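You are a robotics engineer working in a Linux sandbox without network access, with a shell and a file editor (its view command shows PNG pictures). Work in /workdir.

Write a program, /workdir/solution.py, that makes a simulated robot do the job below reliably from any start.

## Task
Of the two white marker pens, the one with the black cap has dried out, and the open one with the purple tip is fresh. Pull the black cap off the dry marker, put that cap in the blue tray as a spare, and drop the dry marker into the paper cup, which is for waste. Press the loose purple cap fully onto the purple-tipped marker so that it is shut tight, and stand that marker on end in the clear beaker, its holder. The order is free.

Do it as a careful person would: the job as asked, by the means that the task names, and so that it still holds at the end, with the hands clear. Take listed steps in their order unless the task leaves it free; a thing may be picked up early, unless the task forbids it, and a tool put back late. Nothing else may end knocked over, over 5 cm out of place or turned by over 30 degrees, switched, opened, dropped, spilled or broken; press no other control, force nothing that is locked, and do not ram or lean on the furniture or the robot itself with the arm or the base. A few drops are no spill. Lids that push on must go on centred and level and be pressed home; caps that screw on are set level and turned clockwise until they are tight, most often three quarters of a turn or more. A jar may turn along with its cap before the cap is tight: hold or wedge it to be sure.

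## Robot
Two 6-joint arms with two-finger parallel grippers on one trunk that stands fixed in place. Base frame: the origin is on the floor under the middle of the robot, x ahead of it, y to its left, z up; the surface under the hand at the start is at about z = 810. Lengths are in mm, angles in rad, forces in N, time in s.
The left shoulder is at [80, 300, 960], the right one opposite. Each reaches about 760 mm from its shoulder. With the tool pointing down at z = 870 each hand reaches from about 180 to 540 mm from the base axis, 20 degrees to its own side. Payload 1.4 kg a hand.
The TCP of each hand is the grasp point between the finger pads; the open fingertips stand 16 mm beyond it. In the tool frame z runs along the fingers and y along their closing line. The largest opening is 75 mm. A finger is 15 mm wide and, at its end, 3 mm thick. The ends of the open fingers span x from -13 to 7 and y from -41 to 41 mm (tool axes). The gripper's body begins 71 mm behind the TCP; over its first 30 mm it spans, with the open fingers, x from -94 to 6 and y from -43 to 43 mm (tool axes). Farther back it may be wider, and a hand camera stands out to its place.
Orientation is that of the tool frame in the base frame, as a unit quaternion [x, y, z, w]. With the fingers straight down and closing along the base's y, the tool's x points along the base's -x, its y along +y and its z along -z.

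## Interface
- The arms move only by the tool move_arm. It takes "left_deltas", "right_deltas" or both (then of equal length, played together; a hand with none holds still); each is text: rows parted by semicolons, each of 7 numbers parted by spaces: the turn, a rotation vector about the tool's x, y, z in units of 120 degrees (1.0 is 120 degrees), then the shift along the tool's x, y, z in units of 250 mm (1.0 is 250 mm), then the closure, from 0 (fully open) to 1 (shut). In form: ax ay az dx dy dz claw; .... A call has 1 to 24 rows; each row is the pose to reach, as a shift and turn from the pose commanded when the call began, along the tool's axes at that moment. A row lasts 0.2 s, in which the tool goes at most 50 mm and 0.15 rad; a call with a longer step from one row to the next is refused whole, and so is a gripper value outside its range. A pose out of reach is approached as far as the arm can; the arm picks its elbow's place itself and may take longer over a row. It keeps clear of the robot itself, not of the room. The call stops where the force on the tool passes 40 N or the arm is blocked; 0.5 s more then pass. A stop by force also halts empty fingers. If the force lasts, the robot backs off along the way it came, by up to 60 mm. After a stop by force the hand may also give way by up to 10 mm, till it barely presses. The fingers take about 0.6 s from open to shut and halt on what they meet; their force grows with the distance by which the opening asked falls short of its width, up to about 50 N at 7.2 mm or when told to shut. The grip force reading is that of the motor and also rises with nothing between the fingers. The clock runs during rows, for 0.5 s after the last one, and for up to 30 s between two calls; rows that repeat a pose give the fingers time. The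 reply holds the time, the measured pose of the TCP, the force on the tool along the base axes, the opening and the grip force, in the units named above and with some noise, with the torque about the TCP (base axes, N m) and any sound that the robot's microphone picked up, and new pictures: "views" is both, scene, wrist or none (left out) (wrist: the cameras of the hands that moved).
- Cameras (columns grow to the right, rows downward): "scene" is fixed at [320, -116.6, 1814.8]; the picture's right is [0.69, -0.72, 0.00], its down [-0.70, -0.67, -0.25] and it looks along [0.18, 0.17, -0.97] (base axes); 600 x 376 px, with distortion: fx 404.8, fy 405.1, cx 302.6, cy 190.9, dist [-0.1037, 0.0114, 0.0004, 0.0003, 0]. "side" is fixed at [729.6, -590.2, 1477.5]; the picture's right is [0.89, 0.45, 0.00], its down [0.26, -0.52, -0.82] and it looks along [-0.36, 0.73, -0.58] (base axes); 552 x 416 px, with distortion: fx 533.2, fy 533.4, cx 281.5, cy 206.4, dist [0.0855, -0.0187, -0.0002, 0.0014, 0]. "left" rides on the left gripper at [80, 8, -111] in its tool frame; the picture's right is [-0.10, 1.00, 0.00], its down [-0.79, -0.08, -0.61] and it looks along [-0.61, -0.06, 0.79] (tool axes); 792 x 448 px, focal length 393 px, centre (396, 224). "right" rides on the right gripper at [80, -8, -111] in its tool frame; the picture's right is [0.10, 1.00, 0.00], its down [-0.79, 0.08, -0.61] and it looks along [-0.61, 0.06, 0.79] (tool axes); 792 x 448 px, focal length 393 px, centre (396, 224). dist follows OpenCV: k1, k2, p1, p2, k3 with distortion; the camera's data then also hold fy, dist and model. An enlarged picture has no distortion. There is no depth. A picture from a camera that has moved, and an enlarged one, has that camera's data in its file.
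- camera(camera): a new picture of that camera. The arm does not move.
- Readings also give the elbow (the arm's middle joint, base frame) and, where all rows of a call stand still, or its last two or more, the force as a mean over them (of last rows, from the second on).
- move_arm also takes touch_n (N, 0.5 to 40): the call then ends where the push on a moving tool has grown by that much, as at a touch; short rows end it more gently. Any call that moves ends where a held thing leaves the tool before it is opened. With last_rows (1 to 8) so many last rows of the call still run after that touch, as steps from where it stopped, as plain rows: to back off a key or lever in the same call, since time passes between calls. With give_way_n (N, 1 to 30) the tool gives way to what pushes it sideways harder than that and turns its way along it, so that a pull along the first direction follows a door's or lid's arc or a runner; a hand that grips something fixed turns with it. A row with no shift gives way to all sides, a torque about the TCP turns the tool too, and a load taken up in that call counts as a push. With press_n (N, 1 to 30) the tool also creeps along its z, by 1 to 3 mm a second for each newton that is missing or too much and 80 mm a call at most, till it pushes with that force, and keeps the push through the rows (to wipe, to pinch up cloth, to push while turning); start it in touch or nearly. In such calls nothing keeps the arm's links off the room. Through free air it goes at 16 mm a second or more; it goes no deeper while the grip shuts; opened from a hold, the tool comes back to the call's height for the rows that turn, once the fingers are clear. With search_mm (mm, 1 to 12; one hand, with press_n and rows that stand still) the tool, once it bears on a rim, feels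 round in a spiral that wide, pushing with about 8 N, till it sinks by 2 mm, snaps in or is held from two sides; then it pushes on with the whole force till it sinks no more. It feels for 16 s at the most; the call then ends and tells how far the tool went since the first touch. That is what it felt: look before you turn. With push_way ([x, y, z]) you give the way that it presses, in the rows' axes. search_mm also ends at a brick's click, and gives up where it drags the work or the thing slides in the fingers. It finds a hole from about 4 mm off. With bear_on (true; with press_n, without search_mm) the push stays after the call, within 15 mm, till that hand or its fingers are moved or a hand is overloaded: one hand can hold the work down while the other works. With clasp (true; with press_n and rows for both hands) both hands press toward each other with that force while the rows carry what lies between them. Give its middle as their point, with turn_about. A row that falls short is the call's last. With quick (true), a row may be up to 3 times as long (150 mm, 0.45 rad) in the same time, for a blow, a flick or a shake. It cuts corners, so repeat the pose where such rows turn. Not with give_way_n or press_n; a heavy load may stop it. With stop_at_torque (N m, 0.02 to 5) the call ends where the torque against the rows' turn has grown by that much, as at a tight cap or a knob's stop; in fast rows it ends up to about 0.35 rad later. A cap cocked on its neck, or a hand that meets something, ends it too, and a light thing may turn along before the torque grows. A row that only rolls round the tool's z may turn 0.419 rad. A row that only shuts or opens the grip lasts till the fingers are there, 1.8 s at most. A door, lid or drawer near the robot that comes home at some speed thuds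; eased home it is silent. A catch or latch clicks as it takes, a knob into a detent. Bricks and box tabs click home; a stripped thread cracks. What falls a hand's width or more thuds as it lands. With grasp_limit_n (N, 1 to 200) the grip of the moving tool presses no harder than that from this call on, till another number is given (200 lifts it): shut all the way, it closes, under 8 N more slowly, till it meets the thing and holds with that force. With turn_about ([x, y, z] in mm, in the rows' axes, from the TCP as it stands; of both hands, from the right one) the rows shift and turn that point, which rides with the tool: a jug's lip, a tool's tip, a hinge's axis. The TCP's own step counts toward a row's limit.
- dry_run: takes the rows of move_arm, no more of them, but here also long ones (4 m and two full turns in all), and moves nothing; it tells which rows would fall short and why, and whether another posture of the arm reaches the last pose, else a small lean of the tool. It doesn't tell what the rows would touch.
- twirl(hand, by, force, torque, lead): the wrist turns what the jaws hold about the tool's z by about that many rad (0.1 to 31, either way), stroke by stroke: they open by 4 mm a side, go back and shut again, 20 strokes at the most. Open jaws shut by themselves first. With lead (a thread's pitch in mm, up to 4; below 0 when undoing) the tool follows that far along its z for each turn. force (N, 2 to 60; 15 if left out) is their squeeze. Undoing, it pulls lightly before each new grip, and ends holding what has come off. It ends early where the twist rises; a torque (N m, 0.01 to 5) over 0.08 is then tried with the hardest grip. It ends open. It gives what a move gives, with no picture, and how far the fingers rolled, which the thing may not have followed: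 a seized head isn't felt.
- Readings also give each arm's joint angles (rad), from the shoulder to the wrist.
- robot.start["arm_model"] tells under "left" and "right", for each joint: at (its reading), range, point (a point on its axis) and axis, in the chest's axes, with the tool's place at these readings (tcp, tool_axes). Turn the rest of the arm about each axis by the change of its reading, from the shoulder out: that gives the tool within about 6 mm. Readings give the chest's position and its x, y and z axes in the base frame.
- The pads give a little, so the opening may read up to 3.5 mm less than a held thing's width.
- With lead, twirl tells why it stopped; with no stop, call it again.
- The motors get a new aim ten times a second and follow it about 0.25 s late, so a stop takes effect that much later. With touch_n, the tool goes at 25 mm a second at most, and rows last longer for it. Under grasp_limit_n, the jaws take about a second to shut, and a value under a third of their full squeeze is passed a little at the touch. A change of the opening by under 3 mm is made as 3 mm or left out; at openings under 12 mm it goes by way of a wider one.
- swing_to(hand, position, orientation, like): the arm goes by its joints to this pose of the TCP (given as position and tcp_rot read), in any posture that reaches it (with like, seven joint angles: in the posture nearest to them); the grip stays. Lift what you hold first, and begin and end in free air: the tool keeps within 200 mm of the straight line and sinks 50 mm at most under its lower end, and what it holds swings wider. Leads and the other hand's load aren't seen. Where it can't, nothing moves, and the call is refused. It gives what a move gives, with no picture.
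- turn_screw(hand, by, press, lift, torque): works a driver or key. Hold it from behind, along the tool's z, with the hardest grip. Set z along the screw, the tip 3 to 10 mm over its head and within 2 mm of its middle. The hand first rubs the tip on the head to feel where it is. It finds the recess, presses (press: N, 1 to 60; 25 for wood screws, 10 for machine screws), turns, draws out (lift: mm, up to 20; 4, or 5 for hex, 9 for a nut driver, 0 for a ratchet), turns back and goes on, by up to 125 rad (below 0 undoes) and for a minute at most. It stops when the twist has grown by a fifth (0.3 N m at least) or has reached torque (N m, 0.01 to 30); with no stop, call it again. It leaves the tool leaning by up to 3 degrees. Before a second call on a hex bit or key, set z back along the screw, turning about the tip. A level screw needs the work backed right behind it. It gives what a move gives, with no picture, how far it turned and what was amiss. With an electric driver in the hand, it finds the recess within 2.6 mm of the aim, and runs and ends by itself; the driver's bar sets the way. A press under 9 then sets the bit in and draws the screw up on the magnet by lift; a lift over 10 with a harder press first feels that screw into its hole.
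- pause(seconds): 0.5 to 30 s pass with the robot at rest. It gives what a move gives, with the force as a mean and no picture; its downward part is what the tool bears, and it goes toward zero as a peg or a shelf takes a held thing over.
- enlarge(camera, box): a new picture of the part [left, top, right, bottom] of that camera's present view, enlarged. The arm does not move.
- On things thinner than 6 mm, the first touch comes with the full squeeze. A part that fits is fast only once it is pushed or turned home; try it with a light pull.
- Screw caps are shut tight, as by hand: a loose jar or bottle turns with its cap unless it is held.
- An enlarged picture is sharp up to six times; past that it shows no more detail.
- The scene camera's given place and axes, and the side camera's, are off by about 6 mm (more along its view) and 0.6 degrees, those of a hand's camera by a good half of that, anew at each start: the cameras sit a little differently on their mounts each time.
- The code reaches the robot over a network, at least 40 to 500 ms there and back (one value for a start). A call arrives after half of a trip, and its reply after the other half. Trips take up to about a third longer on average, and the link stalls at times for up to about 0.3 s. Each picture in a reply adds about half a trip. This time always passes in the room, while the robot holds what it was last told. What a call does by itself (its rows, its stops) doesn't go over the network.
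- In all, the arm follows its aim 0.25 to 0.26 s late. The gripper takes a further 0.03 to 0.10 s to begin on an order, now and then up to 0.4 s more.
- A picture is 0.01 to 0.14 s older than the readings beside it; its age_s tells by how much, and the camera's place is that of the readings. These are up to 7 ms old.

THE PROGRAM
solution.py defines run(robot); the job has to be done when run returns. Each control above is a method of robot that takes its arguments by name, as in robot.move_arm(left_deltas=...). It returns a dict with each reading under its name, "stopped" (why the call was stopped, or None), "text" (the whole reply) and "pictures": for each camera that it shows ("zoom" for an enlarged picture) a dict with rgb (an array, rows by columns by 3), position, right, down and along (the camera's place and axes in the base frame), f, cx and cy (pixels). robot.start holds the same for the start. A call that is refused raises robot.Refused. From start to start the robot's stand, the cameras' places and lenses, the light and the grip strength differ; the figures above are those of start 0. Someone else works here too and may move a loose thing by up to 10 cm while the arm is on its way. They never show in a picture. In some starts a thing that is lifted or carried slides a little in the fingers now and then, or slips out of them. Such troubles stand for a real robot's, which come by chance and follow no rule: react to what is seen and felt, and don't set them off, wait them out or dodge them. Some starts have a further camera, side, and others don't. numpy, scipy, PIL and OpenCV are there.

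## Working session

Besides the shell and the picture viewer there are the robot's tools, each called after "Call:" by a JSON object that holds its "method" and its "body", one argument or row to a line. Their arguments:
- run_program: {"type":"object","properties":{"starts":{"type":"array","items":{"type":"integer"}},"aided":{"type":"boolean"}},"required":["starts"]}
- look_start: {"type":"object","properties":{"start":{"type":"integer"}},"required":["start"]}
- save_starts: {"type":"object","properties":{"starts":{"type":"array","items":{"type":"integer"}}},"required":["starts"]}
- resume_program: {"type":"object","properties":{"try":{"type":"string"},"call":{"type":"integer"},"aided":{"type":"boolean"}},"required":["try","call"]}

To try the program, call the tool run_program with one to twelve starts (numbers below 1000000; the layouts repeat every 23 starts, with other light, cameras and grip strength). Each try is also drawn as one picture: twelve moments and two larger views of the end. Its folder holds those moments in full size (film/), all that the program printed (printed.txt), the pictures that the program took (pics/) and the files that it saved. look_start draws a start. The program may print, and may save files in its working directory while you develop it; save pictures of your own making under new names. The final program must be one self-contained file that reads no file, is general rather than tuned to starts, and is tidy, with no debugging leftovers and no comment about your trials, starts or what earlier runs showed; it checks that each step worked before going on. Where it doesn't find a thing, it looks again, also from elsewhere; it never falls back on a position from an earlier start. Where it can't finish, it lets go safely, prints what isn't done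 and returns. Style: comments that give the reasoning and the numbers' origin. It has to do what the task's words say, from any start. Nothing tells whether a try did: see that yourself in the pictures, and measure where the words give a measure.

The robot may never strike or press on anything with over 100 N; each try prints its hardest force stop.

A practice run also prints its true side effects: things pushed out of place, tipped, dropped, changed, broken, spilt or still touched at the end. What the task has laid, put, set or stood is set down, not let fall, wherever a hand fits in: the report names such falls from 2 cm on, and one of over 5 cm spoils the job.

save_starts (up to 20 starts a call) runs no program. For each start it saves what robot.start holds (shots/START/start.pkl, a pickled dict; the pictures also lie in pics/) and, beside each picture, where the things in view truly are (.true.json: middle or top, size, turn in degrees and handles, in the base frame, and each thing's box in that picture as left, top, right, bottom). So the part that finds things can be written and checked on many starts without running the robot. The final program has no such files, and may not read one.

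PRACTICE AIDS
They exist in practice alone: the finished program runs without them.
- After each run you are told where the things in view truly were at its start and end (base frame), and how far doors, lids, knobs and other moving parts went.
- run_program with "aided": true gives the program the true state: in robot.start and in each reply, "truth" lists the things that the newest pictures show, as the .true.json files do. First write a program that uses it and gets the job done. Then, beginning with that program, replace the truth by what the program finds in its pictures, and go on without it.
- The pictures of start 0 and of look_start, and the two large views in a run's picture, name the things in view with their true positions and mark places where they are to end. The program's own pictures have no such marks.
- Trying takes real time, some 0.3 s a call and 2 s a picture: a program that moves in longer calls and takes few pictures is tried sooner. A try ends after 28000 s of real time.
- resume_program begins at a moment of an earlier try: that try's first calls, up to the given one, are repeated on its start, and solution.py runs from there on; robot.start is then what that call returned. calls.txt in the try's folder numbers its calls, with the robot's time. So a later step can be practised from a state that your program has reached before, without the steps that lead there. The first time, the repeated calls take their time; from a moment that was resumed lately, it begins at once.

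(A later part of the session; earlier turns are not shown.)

```bash
cd /workdir && cat src/b_vision.py
```

```text
# ---------------------------------------------------------------- pictures

def project(pic, points):
    d = np.asarray(points, float) - pic['position']
    depth = np.maximum(d @ pic['along'], 1.0)
    x, y = d @ pic['right'] / depth, d @ pic['down'] / depth
    if pic.get('dist') is not None:
        k1, k2, p1, p2, k3 = pic['dist']
        r2 = np.minimum(x * x + y * y, 2.0)       # the lens model folds back far outside the picture
        k = 1 + r2 * (k1 + r2 * (k2 + r2 * k3))
        x, y = (x * k + 2 * p1 * x * y + p2 * (r2 + 2 * x * x),
                y * k + p1 * (r2 + 2 * y * y) + 2 * p2 * x * y)
    return np.stack([pic['cx'] + pic['f'] * x, pic['cy'] + pic.get('fy', pic['f']) * y], -1)


def camera_pose(pic):
    return pose(np.column_stack([pic['right'], pic['down'], pic['along']]), pic['position'])


def mounted(pic, C):
    """A picture, or a camera's data, with the camera at the pose C."""
    return {**pic, 'right': C[:3, 0], 'down': C[:3, 1], 'along': C[:3, 2], 'position': C[:3, 3]}


def in_picture(pic, points, border=2):
    u = project(pic, points)
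    h, w = pic['rgb'].shape[:2]
    return (u[..., 0] > border) & (u[..., 0] < w - 1 - border) & (u[..., 1] > border) & (u[..., 1] < h - 1 - border)


def sample(image, u):
    """Values of an image at an array of pixel places, interpolated."""
    u = np.asarray(u, np.float32)
    if u.ndim == 2:
        return sample(image, u[None])[0]
    return cv2.remap(image, u[..., 0], u[..., 1], cv2.INTER_LINEAR, borderMode=cv2.BORDER_REPLICATE)


def white_balance(rgb):
    """Gains for red, green and blue that make the desk, the largest bright surface in a picture, grey."""
    pixels = rgb.reshape(-1, 3).astype(np.float32)
    desk = np.median(pixels[pixels.sum(1) >= np.percentile(pixels.sum(1), 70)], 0) + 1
    return desk.mean() / desk


def colour_maps(rgb):
    """How white, black and purple each pixel is, whatever the light.

    White and black are log brightness, so that a step in them is a contrast; purple is the share
    by which green falls short of red and blue (about 0.5 on the cap, 0 on grey, below 0 on the tray).
    """
    r, g, b = np.moveaxis(rgb, -1, 0)
    grey = (r + g + b) / 3
    return {'white': np.log(grey + 30), 'black': -np.log(grey + 30),
            'purple': np.clip((np.minimum(r, b) - g) / (grey + 12), 0, 0.4)}


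class View:
    """A picture redrawn as if the camera looked straight at one place, at a fixed scale there."""

    def __init__(self, pic, centre, size, scale=4.0):
        self.pic, self.scale = pic, scale
        self.eye = np.asarray(pic['position'], float)
        distance = np.linalg.norm(centre - self.eye)
        right, down, along = frame(centre - self.eye, pic['right']).T
        half = size * scale / 2
        self.cam = dict(position=self.eye, right=right, down=down, along=along, f=scale * distance, cx=half, cy=half)
        steps = (np.arange(int(2 * half)) - half) / scale
        grid = centre + steps[None, :, None] * right + steps[:, None, None] * down
        surplus = pic['f'] / distance / scale
        rgb = pic['rgb']
        if surplus > 1.3:                         # average rather than skip pixels
            rgb = cv2.GaussianBlur(rgb, (0, 0), 0.4 * surplus)
        self.rgb = sample(rgb, project(pic, grid))
        self.maps = colour_maps(cv2.GaussianBlur(self.rgb, (0, 0), 1.0))

    def pixels(self, points):
        return project(self.cam, points)

    def shade(self, colour, points):
        return sample(self.maps[colour], self.pixels(points))


# ---------------------------------------------------------------- fitting markers and caps

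# A shape is a list of cylinders along the axis. Their ends (-1, 1) stand free or butt on the next part.
Part = namedtuple('Part', 'colour start stop radius free butting')
EDGE = {'white': 0.10, 'black': 0.35, 'purple': 0.12}     # step in a colour map that makes a clear edge


def cap_shape(colour):
    return [Part(colour, 0.0, CAP, RADIUS, (-1, 1), ())]


def marker_shape(colour, capped):
    barrel = Part('white', -BARREL, 0.0, RADIUS, (-1,), (1,))
    if capped:
        return [barrel, Part(colour, 0.0, CAP, RADIUS, (1,), (-1,))]
    return [barrel, Part(colour, 0.0, NECK - 1, NECK_RADIUS, (), (-1,)), Part(colour, NECK + 4, NIB, 1.7, (1,), ())]


class Outline:
    """Points on a shape's outline as one camera sees it, and their outward directions."""

    def __init__(self, shape, rod, eye):
        rows = []
        for part in shape:
            count = int(np.clip((part.stop - part.start) / 2, 3, 18))
            for s in np.linspace(part.start + 1.5, part.stop - 1.5, count):
                rows += [(s, part.radius, side * np.pi / 2, 0, part.colour) for side in (-1, 1)]
            for end in part.free + part.butting:
                s = part.stop if end > 0 else part.start
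                # If the end's face shows, its far rim bounds the thing, otherwise its near rim.
                shows = end * rod.axis @ (eye - rod.at(s)) > 0
                if shows and end in part.butting:     # hidden by the next part
                    continue
                middle = np.pi if shows else 0.0
                spread = np.linspace(-0.9, 0.9, 7) if part.radius > 3 else [0.0]
                rows += [(s, part.radius, middle + turn, end, part.colour) for turn in spread]
        self.s, self.radius, self.turn, self.end, self.colour = (np.array(c) for c in zip(*rows))
        self.eye = eye
        # Seen at a slant, a thin part hides behind a thick one.
        rays = self.points(rod)[:, None] - rod.point + np.outer(np.arange(2, 50, 1.5), unit(eye - rod.point))
        s = rays @ rod.axis
        r = np.linalg.norm(rays - s[..., None] * rod.axis, axis=-1)
        self.keep(~np.any([(s > part.start) & (s < part.stop) & (r < part.radius - 0.7) for part in shape], (0, 2)))

    def keep(self, mask):
        for name in ('s', 'radius', 'turn', 'end', 'colour'):
            setattr(self, name, getattr(self, name)[mask])

    def points(self, rod, swell=0.0, ds=0.0, dturn=0.0):
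        towards = self.eye - rod.point
        towards = towards - (towards @ rod.axis) * rod.axis
        distance = np.linalg.norm(towards)
        near = towards / distance
        radius = self.radius + swell
        grazing = np.sign(self.turn) * np.arccos(np.minimum(radius / distance, 0.9))
        turn = np.where(self.end == 0, grazing, self.turn) + dturn
        across = np.cos(turn)[:, None] * near + np.sin(turn)[:, None] * np.cross(rod.axis, near)
        return rod.at(self.s + ds + self.end * swell) + radius[:, None] * across

    def normals(self, view, rod):
        side = self.end == 0
        u = view.pixels(self.points(rod))
        along = view.pixels(self.points(rod, ds=side * 0.5, dturn=~side * 0.05)) - u
        n = np.stack([along[:, 1], -along[:, 0]], -1) / np.linalg.norm(along, axis=1)[:, None]
        inside = view.pixels(rod.at(self.s - self.end * 3.0))
        return n * np.sign(np.sum(n * (u - inside), 1))[:, None]

    def steps(self, view, u, n):
        """How much the part's colour falls off outwards at pixels u (outline point, any, 2); 1 is a clear edge."""
        out = np.zeros(u.shape[:2], np.float32)
        for colour in set(self.colour):
            k = self.colour == colour
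            half = 0.6 * view.scale * n[k][:, None]
            out[k] = (sample(view.maps[colour], u[k] - half) - sample(view.maps[colour], u[k] + half)) / EDGE[colour]
            if colour == 'white':                 # a barrel's shaded side may be darker than the desk
                out[k] = np.maximum(out[k], np.minimum(-0.5 * out[k], 0.6))
        return np.maximum(out, -0.3)


def hidden_by(points, eye, balls, slack):
    """Which points have one of the balls (centres, radii) within slack of their line of sight."""
    centres, radii = balls
    rays = points - eye
    length = np.linalg.norm(rays, axis=1)
    others = centres - eye
    along = (rays / length[:, None]) @ others.T
    aside2 = np.sum(others ** 2, 1) - along ** 2
    return ((aside2 < (radii + slack) ** 2) & (along > 35) & (along < length[:, None])).any(1)


# How far a guess may be off: reach is the farthest shift, height and tilt are the usual errors
# along and out of the plane across normal (the line of sight if None), yaw is the largest turn in it.
Doubt = namedtuple('Doubt', 'reach normal height tilt yaw')
Fit = namedtuple('Fit', 'rod quality')
CLEAR = 0.6                       # quality from which a fit is believed; wrong ones stay near 0.5 or under


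def coarse_match(view, outline, guess, doubt):
    """Try all shifts, depths and turns within the doubt; the outline that meets most edges wins."""
    step = 0.7 if doubt.reach < 12 else 1.0
    grid = np.arange(-doubt.reach, doubt.reach + step / 2, step)
    shifts = np.array([(a, b) for a in grid for b in grid if a * a + b * b <= doubt.reach ** 2])
    across = shifts @ np.array([view.cam['right'], view.cam['down']])
    middle = guess.at(outline.s.mean())
    sight = unit(middle - view.eye)
    distance = np.linalg.norm(middle - view.eye)
    near = doubt.height > 2                       # only then does the apparent size tell the depth
    depths = distance * np.array([-0.08, -0.04, 0, 0.04, 0.08]) if near else [0.0]
    lying = abs(guess.axis @ doubt.normal) < 0.9
    spin = doubt.normal if lying else sight
    yaws = np.linspace(-doubt.yaw, doubt.yaw, 2 * int(doubt.yaw / 0.055 + 0.5) + 1)
    tilts = (-doubt.tilt, 0, doubt.tilt) if near and lying and doubt.tilt > 0.04 else (0,)
    weight = np.where(outline.end == 0, 1.0, 2.0) * np.where(outline.colour == 'white', 1.0, 1.5)
    best, best_score = guess, -np.inf
    for depth, yaw, tilt in itertools.product(depths, yaws, tilts):
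        R = rot(spin * yaw + np.cross(guess.axis, doubt.normal) * tilt)
        tried = Rod(middle + sight * depth + R @ (guess.point - middle), R @ guess.axis)
        u = view.pixels(outline.points(tried))[:, None] + shifts * view.scale
        steps = outline.steps(view, u, outline.normals(view, tried))
        moves = across * (1 + depth / distance) + sight * depth
        score = weight @ np.minimum(steps, 1.5) / weight.sum() - 0.08 * np.sum(shifts ** 2, 1) / doubt.reach ** 2
        if near:
            score -= 0.015 * (moves @ doubt.normal / doubt.height) ** 2
        k = score.argmax()
        if score[k] > best_score:
            best, best_score = tried.shifted(moves[k] - sight * depth), score[k]
    if not near:                                  # back onto the known plane, along the line of sight
        sight = unit(best.at(outline.s.mean()) - view.eye)
        best = best.shifted(sight * ((middle - best.at(outline.s.mean())) @ doubt.normal) / (sight @ doubt.normal))
    return best


def fit_rod(view, shape, guess, doubt, blockers=None):
    """Fit a shape's outline to the edges in a view.

    Parts of the outline that the blockers (balls on the robot) hide are left out; quality is the
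    share of the rest that lies on clear edges, with extra weight on the colour that fits worst.
    """
    outline = Outline(shape, guess, view.eye)
    points = outline.points(guess)
    visible = in_picture(view.pic, points)
    if blockers is not None:
        visible &= ~hidden_by(points, view.eye, blockers, 4.0)
    if visible.sum() < 8:
        return Fit(guess, 0.0)
    outline.keep(visible)
    s_mid = outline.s.mean()
    if doubt.normal is None:
        sight = guess.at(s_mid) - view.eye
        doubt = doubt._replace(normal=unit(sight - (sight @ guess.axis) * guess.axis))
    known = doubt.normal
    rod = coarse_match(view, outline, guess, doubt)
    start, swell = rod, 0.0

    def varied(x):
        e1, e2, _ = frame(rod.axis, UP if abs(rod.axis[2]) < 0.9 else [1, 0, 0]).T
        axis = unit(rod.axis + x[3] * e1 + x[4] * e2)
        return Rod(rod.at(s_mid) + x[:3] - s_mid * axis, axis), swell + x[5]

    for window in (3.0, 2.0, 1.5, 1.0, 1.0):
        u, n = view.pixels(outline.points(rod, swell)), outline.normals(view, rod)
        offsets = np.arange(-window * view.scale, window * view.scale + 0.1, 0.5)
        steps = outline.steps(view, u[:, None] + offsets[None, :, None] * n[:, None], n)
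        peak = (steps * np.exp(-0.5 * (offsets / (window * view.scale)) ** 2)).argmax(1)
        strength = steps[np.arange(len(u)), peak]
        # The middle of the step's crest is steadier than its highest sample.
        crest = np.maximum(steps - 0.6 * strength[:, None], 0) * (np.abs(offsets - offsets[peak][:, None]) <= 0.8 * view.scale)
        edge = u + n * ((crest @ offsets) / (crest.sum(1) + 1e-6))[:, None]

        def misfit(x):
            r, sw = varied(x)
            miss = np.sum((view.pixels(outline.points(r, sw)) - edge) * n, 1) / view.scale
            moved = r.at(s_mid) - guess.at(s_mid)
            leaned = r.axis - guess.axis
            out_of_plane = leaned if abs(guess.axis @ known) > 0.9 else (leaned @ known) * known
            # Flat facets and blur change the apparent radius by some tenths of a mm: swell.
            priors = np.r_[moved @ known / doubt.height, out_of_plane / doubt.tilt, sw / 0.15,
                           (r.at(s_mid) - start.at(s_mid)) / 15, (r.axis - start.axis) / (doubt.yaw + 0.003)]
            return miss, priors

        miss, priors = misfit(np.zeros(6))
        deltas = [misfit(1e-3 * e) for e in np.eye(6)]
        weight = np.clip(strength, 0, 1) / (1 + (miss / (0.35 * window)) ** 2) / 0.5
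        A = np.array([np.r_[(m - miss) * weight, p - priors] for m, p in deltas]).T / 1e-3
        rod, swell = varied(np.linalg.lstsq(A, -np.r_[miss * weight, priors], rcond=None)[0])
    good = (strength > 0.5) & (np.abs(miss) < 0.8)
    shares = [good[outline.colour == colour].mean() for colour in set(outline.colour) if (outline.colour == colour).sum() > 5]
    return Fit(rod, float(good.mean() + min(shares, default=0.0)) / 2)


def right_way_round(view, rod):
    """A cap's Rod, reversed if need be: a dark groove runs round a cap 4.5 mm from its shut end."""
    def groove(rod):
        arc = RADIUS * np.array([heading(a) for a in np.linspace(-0.7, 0.7, 7)]) @ frame(rod.axis, view.eye - rod.point).T
        profile = view.shade('white', rod.at(np.arange(CAP - 8.5, CAP - 0.9, 0.25))[:, None] + arc).mean(1)
        return (np.minimum(profile[:-12], profile[12:]) - profile[6:-6]).max()

    return max(rod, rod.reversed(CAP), key=groove)
```

```bash
cd /workdir && cat src/c_survey.py src/e_arm.py
```

```text
# ---------------------------------------------------------------- finding things from above

class Plan:
    """A picture redrawn as a map of one level plane; rows run along x, columns along y."""

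    # All of the desk that the arms can reach.
    LOW, HIGH = (230.0, -620.0), (800.0, 700.0)

    def __init__(self, pic, height, cell=2.0, low=LOW, high=HIGH):
        self.low, self.cell, self.height = np.array(low), cell, height
        x, y = np.meshgrid(np.arange(low[0], high[0], cell), np.arange(low[1], high[1], cell), indexing='ij')
        self.places = np.stack([x, y, np.full_like(x, height)], -1)
        self.rgb = sample(pic['rgb'], project(pic, self.places))
        self.seen = in_picture(pic, self.places)
        self.maps = colour_maps(self.rgb)

    def mean_over(self, image, axis, along, across):
        """At each place, the image's mean over a rectangle given in mm along and across an axis."""
        steps = np.arange(-96, 96.1, self.cell)
        x, y = np.meshgrid(steps, steps, indexing='ij')
        a, b = x * axis[0] + y * axis[1], y * axis[0] - x * axis[1]
        kernel = (np.clip(np.minimum(a - along[0], along[1] - a) / self.cell + 0.5, 0, 1)
                  * np.clip(np.minimum(b - across[0], across[1] - b) / self.cell + 0.5, 0, 1))
        return cv2.filter2D(image, -1, (kernel / kernel.sum()).astype(np.float32))

    def peaks(self, score, least, spacing, count):
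        """Indices of the highest scores, at least spacing apart."""
        score = np.where(self.seen, score, -np.inf)
        found = []
        while len(found) < count and score.max() > least:
            k = np.unravel_index(score.argmax(), score.shape)
            found.append(k)
            score[np.linalg.norm(self.places - self.places[k], axis=-1) < spacing] = -np.inf
        return found


def marker_candidates(pic, world):
    """Likely shoulders of lying markers by colour: a bar brighter than both flanks with a coloured end."""
    plan = Plan(pic, DESK + RADIUS)
    plan.seen &= world.covers(plan.places)
    white, purple = plan.maps['white'], plan.maps['purple']
    angles = np.arange(0, 2 * np.pi, deg(7.5))
    scores = {'purple': [], 'black': []}
    for angle in angles:
        axis = heading(angle)
        bar = np.inf
        for half in ((-86, -46), (-44, -4)):
            flanks = [plan.mean_over(white, axis, half, side) for side in ((-19, -12), (12, 19))]
            bar = np.minimum(bar, plan.mean_over(white, axis, half, (-5, 5)) - np.maximum(*flanks))
        neck = ((2, 15), (-4, 4))
        beside = np.minimum(*[plan.mean_over(white, axis, (2, 15), side) for side in ((-21, -14), (14, 21))])
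        tint = plan.mean_over(purple, axis, *neck)
        dark = beside - plan.mean_over(white, axis, *neck) - 3 * tint
        for colour, end in (('purple', tint / 0.25), ('black', dark / 0.9)):
            scores[colour].append(np.sqrt(np.clip(bar / 0.2 + 0.15, 0, 1.5) * np.clip(end, 0, 1.2)))
    found = {}
    for colour, stack in scores.items():
        stack = np.array(stack)
        found[colour] = [Rod(plan.places[k], heading(angles[stack[:, k[0], k[1]].argmax()]))
                         for k in plan.peaks(stack.max(0), 0.3, 25, 6)]
    return found


def spot_candidates(pic, colour, world):
    """Middles of small purple or black patches that could be a loose cap, the likeliest first."""
    plan = Plan(pic, DESK + 15)
    if colour == 'purple':
        strength = plan.maps['purple'] / 0.3
    else:
        # Darker than the surroundings by what is left when dark things up to 36 mm wide are closed over.
        bright = np.log(plan.rgb.max(-1) + 30)
        strength = (cv2.morphologyEx(bright, cv2.MORPH_CLOSE, disc(9)) - bright) / 0.9 - 4 * plan.maps['purple']
    labels, count = ndimage.label((strength > 0.55) & plan.seen & world.covers(plan.places))
    spots = []
    for k, box in enumerate(ndimage.find_objects(labels), 1):
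        mask = labels[box] == k
        places = plan.places[box][mask]
        area = mask.sum() * plan.cell ** 2
        # A cap covers from 250 mm2 (end on) to 800 mm2 (side on), more when it touches a marker's tip.
        if 150 < area < 1500 and np.ptp(places, axis=0).max() < 85:
            spots.append((strength[box][mask].mean() * min(area, 400), places.mean(0)))
    return [place for _, place in sorted(spots, key=lambda spot: -spot[0])]


def disc(radius):
    return cv2.getStructuringElement(cv2.MORPH_ELLIPSE, (2 * radius + 1, 2 * radius + 1))


def ring_score(plan, radius):
    """At each place, the share of a circle round it on which there is an edge that runs along it."""
    smooth = cv2.GaussianBlur(plan.maps['white'], (0, 0), 0.7)
    gx, gy = (cv2.Scharr(smooth, -1, *order) / 32 / plan.cell for order in ((0, 1), (1, 0)))
    weight = 1 / (gx * gx + gy * gy + 0.006 ** 2)          # faint edges count as much as strong ones
    steps = np.arange(-64, 64.1, plan.cell)
    x, y = np.meshgrid(steps, steps, indexing='ij')
    r = np.hypot(x, y) + 1e-6
    band = np.exp(-0.5 * ((r - radius) / 2.2) ** 2)
    band /= band.sum()
    # Doubled angles make the two flanks of a thin line agree and cancel out texture.
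    return (cv2.filter2D((gx * gx - gy * gy) * weight, -1, (band * (x * x - y * y) / r ** 2).astype(np.float32))
            + cv2.filter2D(2 * gx * gy * weight, -1, (band * 2 * x * y / r ** 2).astype(np.float32)))


def vessel_candidates(pic, radius, height):
    plan = Plan(pic, DESK + height)
    return [plan.places[k] for k in plan.peaks(ring_score(plan, radius - 1), 0.2, 30, 5)]


def fit_rim(pic, guess, radius):
    """Middle of the ring nearest to guess, how clear it is, and how much warmer in hue it is inside than outside."""
    plan = Plan(pic, guess[2], 1.0, guess[:2] - 85, guess[:2] + 85)
    score = np.where(np.linalg.norm(plan.places - guess, axis=-1) < 14, ring_score(plan, radius - 1), -1)
    k = np.unravel_index(score.argmax(), score.shape)
    r = np.linalg.norm(plan.places - plan.places[k], axis=-1)
    warmth = np.log((plan.rgb[..., 0] + 10) / (plan.rgb[..., 2] + 10))
    return plan.places[k], score[k], np.median(warmth[r < radius - 8]) - np.median(warmth[(r > radius + 12) & (r < radius + 25)])


def is_blue(rgb):
    r, g, b = np.moveaxis(rgb, -1, 0)
    return (b - r > 0.45 * b) & (b - g > 0.22 * b) & (b > 25)


def find_tray(pic):
    """The largest strongly blue patch; its footprint is what looks blue at both the rim's and the desk's height."""
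    blue = True
    for height in (DESK + 5, DESK + TRAY_HEIGHT):
        plan = Plan(pic, height, 3.0)
        blue = blue & is_blue(plan.rgb) & plan.seen
    labels, _ = ndimage.label(cv2.morphologyEx(blue.astype(np.uint8), cv2.MORPH_OPEN, disc(2)))
    sizes = np.bincount(labels.ravel(), minlength=2)[1:] * plan.cell ** 2
    if sizes.max() < 12000:                       # a quarter of the tray
        return None
    places = plan.places[labels == sizes.argmax() + 1][:, :2].astype(np.float32)
    centre, size, turn = cv2.minAreaRect(places)
    axes = np.array([heading(deg(turn)), heading(deg(turn + 90))])
    return Tray(np.array([*centre, plan.height]), axes, np.array(size) / 2 + 3)


# ---------------------------------------------------------------- the arms

class Chain:
    """Closed-form kinematics of one arm, with the link sizes of its arm_model.

    Joints: base yaw, shoulder, elbow and wrist pitch in one upright plane, wrist yaw, roll.
    """

    def __init__(self, model, chest):
        base, shoulder, _, elbow, pitch, yaw, roll = np.array(model['point']) + chest
        axes = np.array(model['tool_axes'])
        tool = frame(axes[2], axes[0])
        centre = roll + tool[:, 2] * ((yaw - roll) @ tool[:, 2])      # where yaw and roll axes cross
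        self.foot = np.array([base[0], base[1], shoulder[2]])
        self.offset = np.linalg.norm(shoulder - self.foot)
        self.upper, self.fore = np.linalg.norm(elbow - shoulder), np.linalg.norm(pitch - elbow)
        self.kink = angle_between(elbow - shoulder, pitch - elbow) - model['at'][3]
        self.link = np.linalg.norm(centre - pitch)
        self.tool = tool.T @ (np.array(model['tcp']) + chest - centre)
        limits = np.array(model['range'])[[0, 1, 3, 4, 5, 6]]
        limits[0] = -1.7, 1.7
        limits[2, 0] = 0.1 - self.kink            # stay on the bent side of the stretched elbow
        limits[4] -= np.pi / 2
        self.low, self.high = limits.T
        self.offsets = np.zeros(6)                # the true joint angles less those that the motors read
        self.shift = np.zeros(3)                  # the foot's true place less the given one

    def joints(self, T, stretch=1.06):
        """Joint angles for a pose, None if it is out of reach; the ranges are not checked."""
        x, z = T[:3, 0], T[:3, 2]
        w = T[:3, 3] - T[:3, :3] @ self.tool - self.foot
        base = math.atan2(w[1], w[0])
        c, s = math.cos(base), math.sin(base)
        pitch = math.atan2(z[0] * c + z[1] * s, z[2]) % (2 * math.pi)
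        yaw = math.asin(max(-1.0, min(1.0, z[1] * c - z[0] * s)))
        r = math.hypot(w[0], w[1]) - self.offset - self.link * math.sin(pitch)
        h = w[2] - self.link * math.cos(pitch)
        cosine = (r * r + h * h - self.upper ** 2 - self.fore ** 2) / (2 * self.upper * self.fore)
        if abs(cosine) >= stretch:                # a few mm beyond still count as stretched: the model is no more exact
            return None
        cosine = max(-1.0, min(1.0, cosine))
        bend = math.acos(cosine)
        shoulder = math.atan2(r, h) - math.atan2(self.fore * math.sin(bend), self.upper + self.fore * cosine)
        n = np.array([math.cos(pitch) * c, math.cos(pitch) * s, -math.sin(pitch)])
        roll = math.atan2(-T[:3, 1] @ n, x @ n)
        return np.array([base, shoulder, bend - self.kink, pitch - shoulder - bend + self.kink, yaw, roll])

    def margin(self, T):
        """How far the joint that is nearest to an end of its range is from it."""
        return self.slack(self.joints(T))

    def slack(self, q):
        return -1.0 if q is None else min((q - self.offsets - self.low).min(), (self.high - q + self.offsets).min())

    def turned(self, T, change):
        """Where the tool goes from T if the joints turn by change."""
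        q = self.joints(T, np.inf)
        return self.tool_at(q + change) @ inverse(self.tool_at(q)) @ T

    def true(self, T):
        return self.turned(shifted(T, self.shift), self.offsets)

    def as_read(self, T):
        return shifted(self.turned(T, -self.offsets), -self.shift)

    def tool_at(self, q):
        return self.links(q)[0]

    def links(self, q):
        """The tool's pose, and a point on each joint's axis with that axis."""
        out, side = heading(q[0]), heading(q[0] + math.pi / 2)

        def tilted(angle):
            return math.sin(angle) * out + math.cos(angle) * UP

        pitch = q[1] + q[2] + q[3]
        shoulder = self.foot + self.offset * out
        elbow = shoulder + self.upper * tilted(q[1])
        wrist = elbow + self.fore * tilted(q[1] + q[2] + self.kink)
        centre = wrist + self.link * tilted(pitch)
        n = tilted(pitch + math.pi / 2)
        z = math.cos(q[4]) * tilted(pitch) + math.sin(q[4]) * side
        m = math.cos(q[4]) * side - math.sin(q[4]) * tilted(pitch)
        c, s = math.cos(q[5]), math.sin(q[5])
        R = np.column_stack([c * n + s * m, c * m - s * n, z])
        return (pose(R, centre + R @ self.tool), np.array([self.foot, shoulder, elbow, wrist, centre, centre]),
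                np.array([UP, side, side, side, -n, z]))

    def jacobian(self, q, point):
        _, origins, axes = self.links(q)
        return np.vstack([np.cross(axes, point - origins).T, axes.T])


def finger_points(gap):
    """Points on both fingers (tool frame): wedges that widen from the tip, as pictures of the hand show."""
    points = []
    for z, left, thick in ((16, -6, 3), (8, -14, 4), (0, -22, 5), (-10, -31, 7), (-20, -41, 10),
                           (-30, -50, 15), (-40, -66, 21), (-50, -99, 28), (-62, -99, 28)):
        for x in np.linspace(left, 7, int((7 - left) / 12) + 2):
            for y in (gap / 2 + thick, gap / 2 + 1)[:1 + (thick > 6)]:
                points += [(x, y, z), (x, -y, z)]
    return np.array(points)


def housing_balls(camera_y):
    """Balls (x, y, z, radius; tool frame) that cover the gripper's body, the wrist and the camera."""
    balls = [(x, y, -78, 13) for x in np.linspace(-85, -3, 6) for y in np.linspace(-33, 33, 5)]
    balls += [(-82, 0, -96, 20), (-44, 0, -105, 33), (-44, 0, -135, 33), (-44, 0, -172, 45)]
    balls += [(x, camera_y, -121, 8) for x in range(-10, 75, 12)] + [(88, camera_y, -119, 18)]
    return np.array(balls, float)


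class Arm:
    """One arm: its pose and the pose last commanded, both corrected for the joints' offsets, and what it holds."""

    OPEN = 75.0
    # Joint stiffness in N mm/rad, from how the force reading grows with the lag behind the command.
    STIFFNESS = np.array([80.0, 80.0, 80.0, 10.0, 10.0, 10.0]) * 1000

    def __init__(self, name, start):
        self.name = name
        self.side = 1.0 if name == 'left' else -1.0
        self.chain = Chain(start['arm_model'][name], np.array(start['chest position']))
        self.housing = housing_balls(8 * self.side)
        self.read(start)
        self.first = self.command = self.pose
        self.opening = self.OPEN                  # asked for; 0 is a full squeeze
        self.held = None                          # an Item in the tool frame
        self.camera = start['pictures'][name]
        self.mount = inverse(self.pose) @ camera_pose(self.camera)
        self.fingers = {}

    def read(self, reply):
        if self.name + '_position' in reply:
            self.reading = pose(Rotation.from_quat(reply[self.name + '_tcp_rot']).as_matrix(), reply[self.name + '_position'])
            self.pose = self.chain.true(self.reading)
            self.gap = reply[self.name + '_finger_gap']
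            self.readings = reply[self.name + '_joint angles']

    def adjust(self, offsets, shift, mount):
        chain, aim = self.chain, self.chain.as_read(self.command)
        chain.foot, chain.shift, chain.offsets, self.mount = chain.foot + shift - chain.shift, shift, offsets, mount
        self.pose, self.command = chain.true(self.reading), chain.true(aim)

    def angles(self, T):
        q = self.chain.joints(T)
        if q is None:
            raise Setback(f'the {self.name} arm is overstretched')
        return q

    def rows(self, poses):
        back = inverse(self.chain.as_read(self.command))
        lines = []
        for T in poses:
            step = back @ self.chain.as_read(T)
            row = np.r_[rotvec(step[:3, :3]) / deg(120), step[:3, 3] / 250, 1 - self.opening / self.OPEN]
            lines.append(' '.join(f'{v:.6f}' for v in row))
        return ';'.join(lines)

    def finger_points(self, gap=None):
        gap = round(self.gap if gap is None else gap)
        if gap not in self.fingers:
            self.fingers[gap] = finger_points(gap)
        return self.fingers[gap]

    def balls(self, T, gap=None):
        """Centres and radii of balls that cover the fingers (these come first), the hand and the arm."""
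        fingers = self.finger_points(gap)
        centres = apply(T, np.vstack([fingers, self.housing[:, :3]]))
        radii = np.r_[np.zeros(len(fingers)), self.housing[:, 3]]
        q = self.chain.joints(T)
        if q is not None:
            shoulder, elbow, wrist = self.chain.links(q)[1][1:4]
            centres = np.vstack([centres, np.linspace(wrist, elbow, 6), np.linspace(elbow, shoulder, 6)[1:3]])
            radii = np.r_[radii, np.full(8, 45.0)]
        return centres, radii

    def carried(self, T=None):
        """The held thing in the base frame."""
        return self.held.placed(self.held.rod.moved(self.pose if T is None else T))

    def believe(self, rod):
        """Take the held thing to lie at rod (base frame)."""
        self.held = self.held.placed(rod.moved(inverse(self.pose)))

    def eye(self, T=None):
        """The hand camera's data with the hand at T."""
        return mounted(self.camera, (self.pose if T is None else T) @ self.mount)

    def strained(self, q, point, force):
        """The joint aims under which the soft joints, staying at q, push with force at point."""
        return q + self.chain.jacobian(q, point)[:3].T @ force / self.STIFFNESS
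```

```bash
cd /workdir && cat dev/dbg.py dev/chaos.py dev/truth.py mk.sh tr.sh ed.py; cp -r src src_v3
```

```text
import pickle
np.set_printoptions(precision=2, suppress=True, linewidth=170)
SHOTS = []
_fit, _keep, _LAST = fit_rod, Outline.keep, {}
def _keep2(self, mask): _keep(self, mask); _LAST['o'] = self
Outline.keep = _keep2
def fit_rod(view, shape, guess, doubt, blockers=None):
    _LAST['o'] = None
    fit = _fit(view, shape, guess, doubt, blockers); size = 320
    if getattr(fit_rod, 'loud', 0): log('      fit', fit.quality, fit.rod)
    if not hasattr(view, 'drawn'):
        view.drawn = cv2.resize(np.clip(view.rgb, 0, 255).astype(np.uint8), (size, size), interpolation=cv2.INTER_AREA); view.n = len(SHOTS); view.k = 0; SHOTS.append(1)
    im = view.drawn; k = size / view.rgb.shape[0]; c = [(0, 255, 0), (255, 0, 0), (0, 160, 255), (255, 200, 0)][view.k % 4]
    if _LAST['o'] is not None:
        for u in view.pixels(_LAST['o'].points(fit.rod)):
            cv2.circle(im, tuple((((u + .5) * k - .5) * 16).astype(int).tolist()), 8, c, -1, cv2.LINE_AA, 4)
    cv2.putText(im, '%.2f' % fit.quality, (2 + 45 * view.k, size - 6), 0, .5, c, 1); view.k += 1
    cv2.imwrite('fit%03d.png' % view.n, im[:, :, ::-1])
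    return fit
def prepare(robot):
    pics = robot.start.setdefault('pictures', {})
    for c in ('scene', 'left', 'right'):
        if c not in pics: pics[c] = robot.camera(camera=c)['pictures'][c]

import time, builtins
TRACE = open('trace.txt', 'w'); CALLS = [0]; T0 = time.time(); TRUTH = {}
def log(*a): builtins.print('[%d %.0fs]' % (CALLS[0], time.time() - T0), *a, file=TRACE, flush=True)
def print(*a): builtins.print('[%d]' % CALLS[0], *a); log('PRINT', *a)
_call = Body.call
def _call2(self, control, **kw):
    CALLS[0] += 1
    r = _call(self, control, **kw)
    for a in self.arms:
        if a.name + '_contact_force' in r: a.load = np.array(r[a.name + '_contact_force'])
    odd = [l for l in r['text'].split('\n') if not l.startswith(('left', 'right', 'clock', 'chest', 'stops so far')) and l.strip() and 'picture' not in l]
    if control == 'move_arm' and (odd or r['stopped']): log('  TEXT', r['stopped'], odd)
    if r.get('truth'): TRUTH['t'] = r['truth']
    return r
Body.call = _call2
def brief(x):
    if isinstance(x, Arm): return x.name
    if isinstance(x, Item): return '%s%s %s %s' % (x.name, '+' if x.capped and x.barrel else '', x.rod.point.round(1), x.rod.axis.round(2))
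    if isinstance(x, Grasp): return 'grasp(%s turn %.0f lean %.0f s %.0f o %d)' % (x.arm.name, np.degrees(x.turn), np.degrees(x.lean), x.spot, x.opening)
    if isinstance(x, Vessel): return str(x.centre.round(1))
    if isinstance(x, Tray): return '%s %s' % (x.centre.round(), x.half.round())
    if isinstance(x, np.ndarray): return ('T%s z%s x%s' % (x[:3, 3].round(1), x[:3, 2].round(2), x[:3, 0].round(2))) if x.shape == (4, 4) else str(x.round(2)) if x.size < 7 else '..'
    if isinstance(x, float): return '%.2f' % x
    if isinstance(x, (str, int, bool, type(None))): return str(x)
    if isinstance(x, dict): return ' '.join('%s:%s' % (brief(k), brief(v)) for k, v in x.items())
    if isinstance(x, list) and x: return '[%d: %s .. %s]' % (len(x), brief(x[0]), brief(x[-1]))
    return ''
DEPTH = [0]
def traced(owner, name, after=None):
    f = owner[name] if isinstance(owner, dict) else getattr(owner, name)
    def g(*a, **k):
        pad = '  ' * DEPTH[0]; head = name + ' ' + ' '.join(filter(None, map(brief, a)))
        if isinstance(a[0], Job): log(pad + head); head = '/' + name
        DEPTH[0] += 1
        try: r = f(*a, **k)
        except Setback as e: log(pad + head, '!!', e); raise
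        finally: DEPTH[0] -= 1
        if head[0] != '/' or after: log(pad + head, '->', brief(r), after(*a) if after else '')
        return r
    if isinstance(owner, dict): owner[name] = g
    else: setattr(owner, name, g)
for n in ('pick', 'deliver', 'put_aside', 'shut', 'uncap', 'take_barrel', 'stand_by', 'confirm', 'hand_over', 'untangle', 'bring_together', 'relocate', 'recover'): traced(Job, n)
traced(Job, 'locate_held', lambda j, a: brief(a.held) + ' fit#%d' % (len(SHOTS) - 1))
traced(Lookout, 'edges_within'); traced(Lookout, 'occupied')
Job.ROUNDS = 16
traced(Job, 'look', lambda j: brief(j.world.things) + ' fit#%d' % len(SHOTS))
for n in ('plan_grasps', 'plan_insertion', 'plan_laying', 'plan_meeting'): traced(globals(), n)
traced(Body, 'travel', lambda b, a, T, *_: 'off %.1f' % apart(a.pose, T)[0])
traced(Body, 'lower', lambda b, a, d: '%s lag %s F %s' % (a.pose[:3, 3], (a.pose - a.command)[:3, 3], a.load[:3]))
traced(Body, 'grip', lambda b, a, o: '%s %s' % (a.gap, a.pose[:3, 3]))
traced(Lookout, 'sight', lambda *a: 'fit#%d' % (len(SHOTS) - 1))
traced(Coupling, 'measure', lambda c: 'gap %.1f aside %s angle %.1f fit#%d' % (*c.misfit(), np.degrees(angle_between(c.pen.carried().rod.axis, c.cap.carried().rod.axis)), len(SHOTS) - 1))
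traced(Coupling, 'drive', lambda c, *a: 'aside %s ang %.1f F %s %s' % (c.misfit()[1].round(1), np.degrees(angle_between(c.pen.carried().rod.axis, c.cap.carried().rod.axis)), c.pen.load[:3], c.cap.load[:3]))
for n in ('enter', 'holds', 'pull'): traced(Coupling, n)
_rim = fit_rim
def fit_rim(pic, guess, radius):
    r = _rim(pic, guess, radius); log('      rim', radius, r[0], 'clarity %.2f warmth %.2f' % r[1:]); return r
_solve = Calibration.solve
def _solve2(self):
    _solve(self); m = np.linalg.norm(self.misses(self.unknowns), axis=1)
    log('   solve n=%d rms %.2f max %.1f' % (len(m), np.sqrt(np.mean(m ** 2)), m.max()), *[np.r_[np.degrees(a.chain.offsets), a.chain.shift].round(1) for a in self.body.arms], 'fit#%d' % len(SHOTS))
Calibration.solve = _solve2
traced(Job, 'calibrate')
_route = Body.route
def _route2(self, arm, goal):
    r = _route(self, arm, goal)
    if arm.held:
        c = np.array([arm.carried(T).centre for T in [arm.command] + r]); log('      route n %d from %s to %s xmin %.0f zmax %.0f' % (len(r), c[0].round(), c[-1].round(), c[:, 0].min(), c[:, 2].max()))
    return r
Body.route = _route2

CH = {}
_play = Body.play
def _play2(self, paths):
    rng = CH.setdefault('rng', np.random.default_rng(int(self.cameras['scene']['rgb'].sum())))
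    arm, path = next(iter(paths.items()))
    if len(paths) == 1 and arm.held and len(path) > 9 and CH.get('in_travel') and CH.get('n', 0) < 3 and CH.get(arm.held.name, 0) < 2 and rng.random() < 0.35:
        k = int(rng.integers(2, len(path) - 1)); CH['n'] = CH.get('n', 0) + 1; CH[arm.held.name] = CH.get(arm.held.name, 0) + 1
        _play(self, {arm: path[:k]})
        print('CHAOS drop', brief(arm.held.name), arm.held.capped, arm.carried().centre.round(), arm.carried().rod.axis.round(1))
        for opening in (45, 45, 0):
            arm.opening = opening; _play(self, {arm: [arm.command] * 3})
        log('   gap', arm.gap); tell(self, 'slip'); self.check_grips()
        return _play(self, {arm: path[k:]})
    return _play(self, paths)
Body.play = _play2
_travel = Body.travel
def _travel2(self, *a, **k):
    CH['in_travel'] = 1
    try: return _travel(self, *a, **k)
    finally: CH['in_travel'] = 0
Body.travel = _travel2
Job.ROUNDS = 24

def true_items(body):
    TRUTH['t'] = None
    body.call('camera', camera='scene')
    t = TRUTH['t'] or []
    t = t['things'] if isinstance(t, dict) else t
    return [(x['name'], np.array(x['centre'], float), x.get('yaw'), x.get('tilt')) for x in t if 'marker' in x['name']]
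def tell(body, tag):
    items = true_items(body)
    for arm in body.arms:
        if arm.held and items:
            it = arm.carried(); c = it.rod.at(-31.5 if it.barrel else CAP / 2)
            n, p, yaw, tilt = min([x for x in items if (x[0] == 'marker') == it.barrel] or items, key=lambda x: np.linalg.norm(x[1] - c))
            R = arm.pose[:3, :3]
            s = '   TRUE %s %s %s: off(tool) %s tilt believed %.0f true %s' % (tag, arm.name, it.name, ((p - c) @ R).round(1), np.degrees(math.acos(min(1, abs(it.rod.axis[2])))), tilt)
            if it.barrel and it.capped:
                q = min([x[1] for x in items if x[0] == 'marker cap'] or [p + 1], key=lambda q: np.linalg.norm(q - it.rod.at(CAP / 2)))
                s += ' cap off %s len %.1f axis true %s believed %s' % (((q - it.rod.at(CAP / 2)) @ R).round(1), np.linalg.norm(q - p), (unit(q - p) @ R).round(2), arm.held.rod.axis.round(2))
            log(s)
    if not any(a.held for a in body.arms) or tag == 'slip': log('   TRUE', tag, [(n[6:], p.round().tolist(), y, t) for n, p, y, t in items])
def after(name, before=False):
    f = getattr(Job, name)
    def g(self, *a, **k):
        if before: tell(self.body, 'before ' + name)
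        r = f(self, *a, **k); tell(self.body, name); return r
    setattr(Job, name, g)
after('pick'); after('locate_held', True); after('deliver'); after('shut'); after('uncap'); after('put_aside')
cat src/[a-z]*_*.py dev/dbg.py "$@" > solution.py
cat src/[a-z]*_*.py > /tmp/sol.py
#!/bin/sh
# tr.sh run from to [width]
grep -v "rim \|look $\|None \['stops so far" runs/$1/trace.txt | awk -F'[][ ]' -v a=$2 -v b=$3 '$2>=a && $2<=b' | sed 's/ [0-9]*s\]/]/; s/-> None//; s/  */ /g' | cut -c1-${4:-170}
def sub(path, old, new):
    path = path if '/' in path else 'src/' + [f for f in __import__('os').listdir('src') if f.startswith(path + '_')][0]
    s = open(path).read(); assert s.count(old) == 1, (path, old, s.count(old)); open(path, 'w').write(s.replace(old, new))
def cut(path, start, stop, new=''):
    path = path if '/' in path else 'src/' + [f for f in __import__('os').listdir('src') if f.startswith(path + '_')][0]
    s = open(path).read(); assert s.count(start) == 1, (path, start, s.count(start)); a = s.index(start); b = s.index(stop, a + 1) if stop else len(s)
    open(path, 'w').write(s[:a] + new + s[b:])
```

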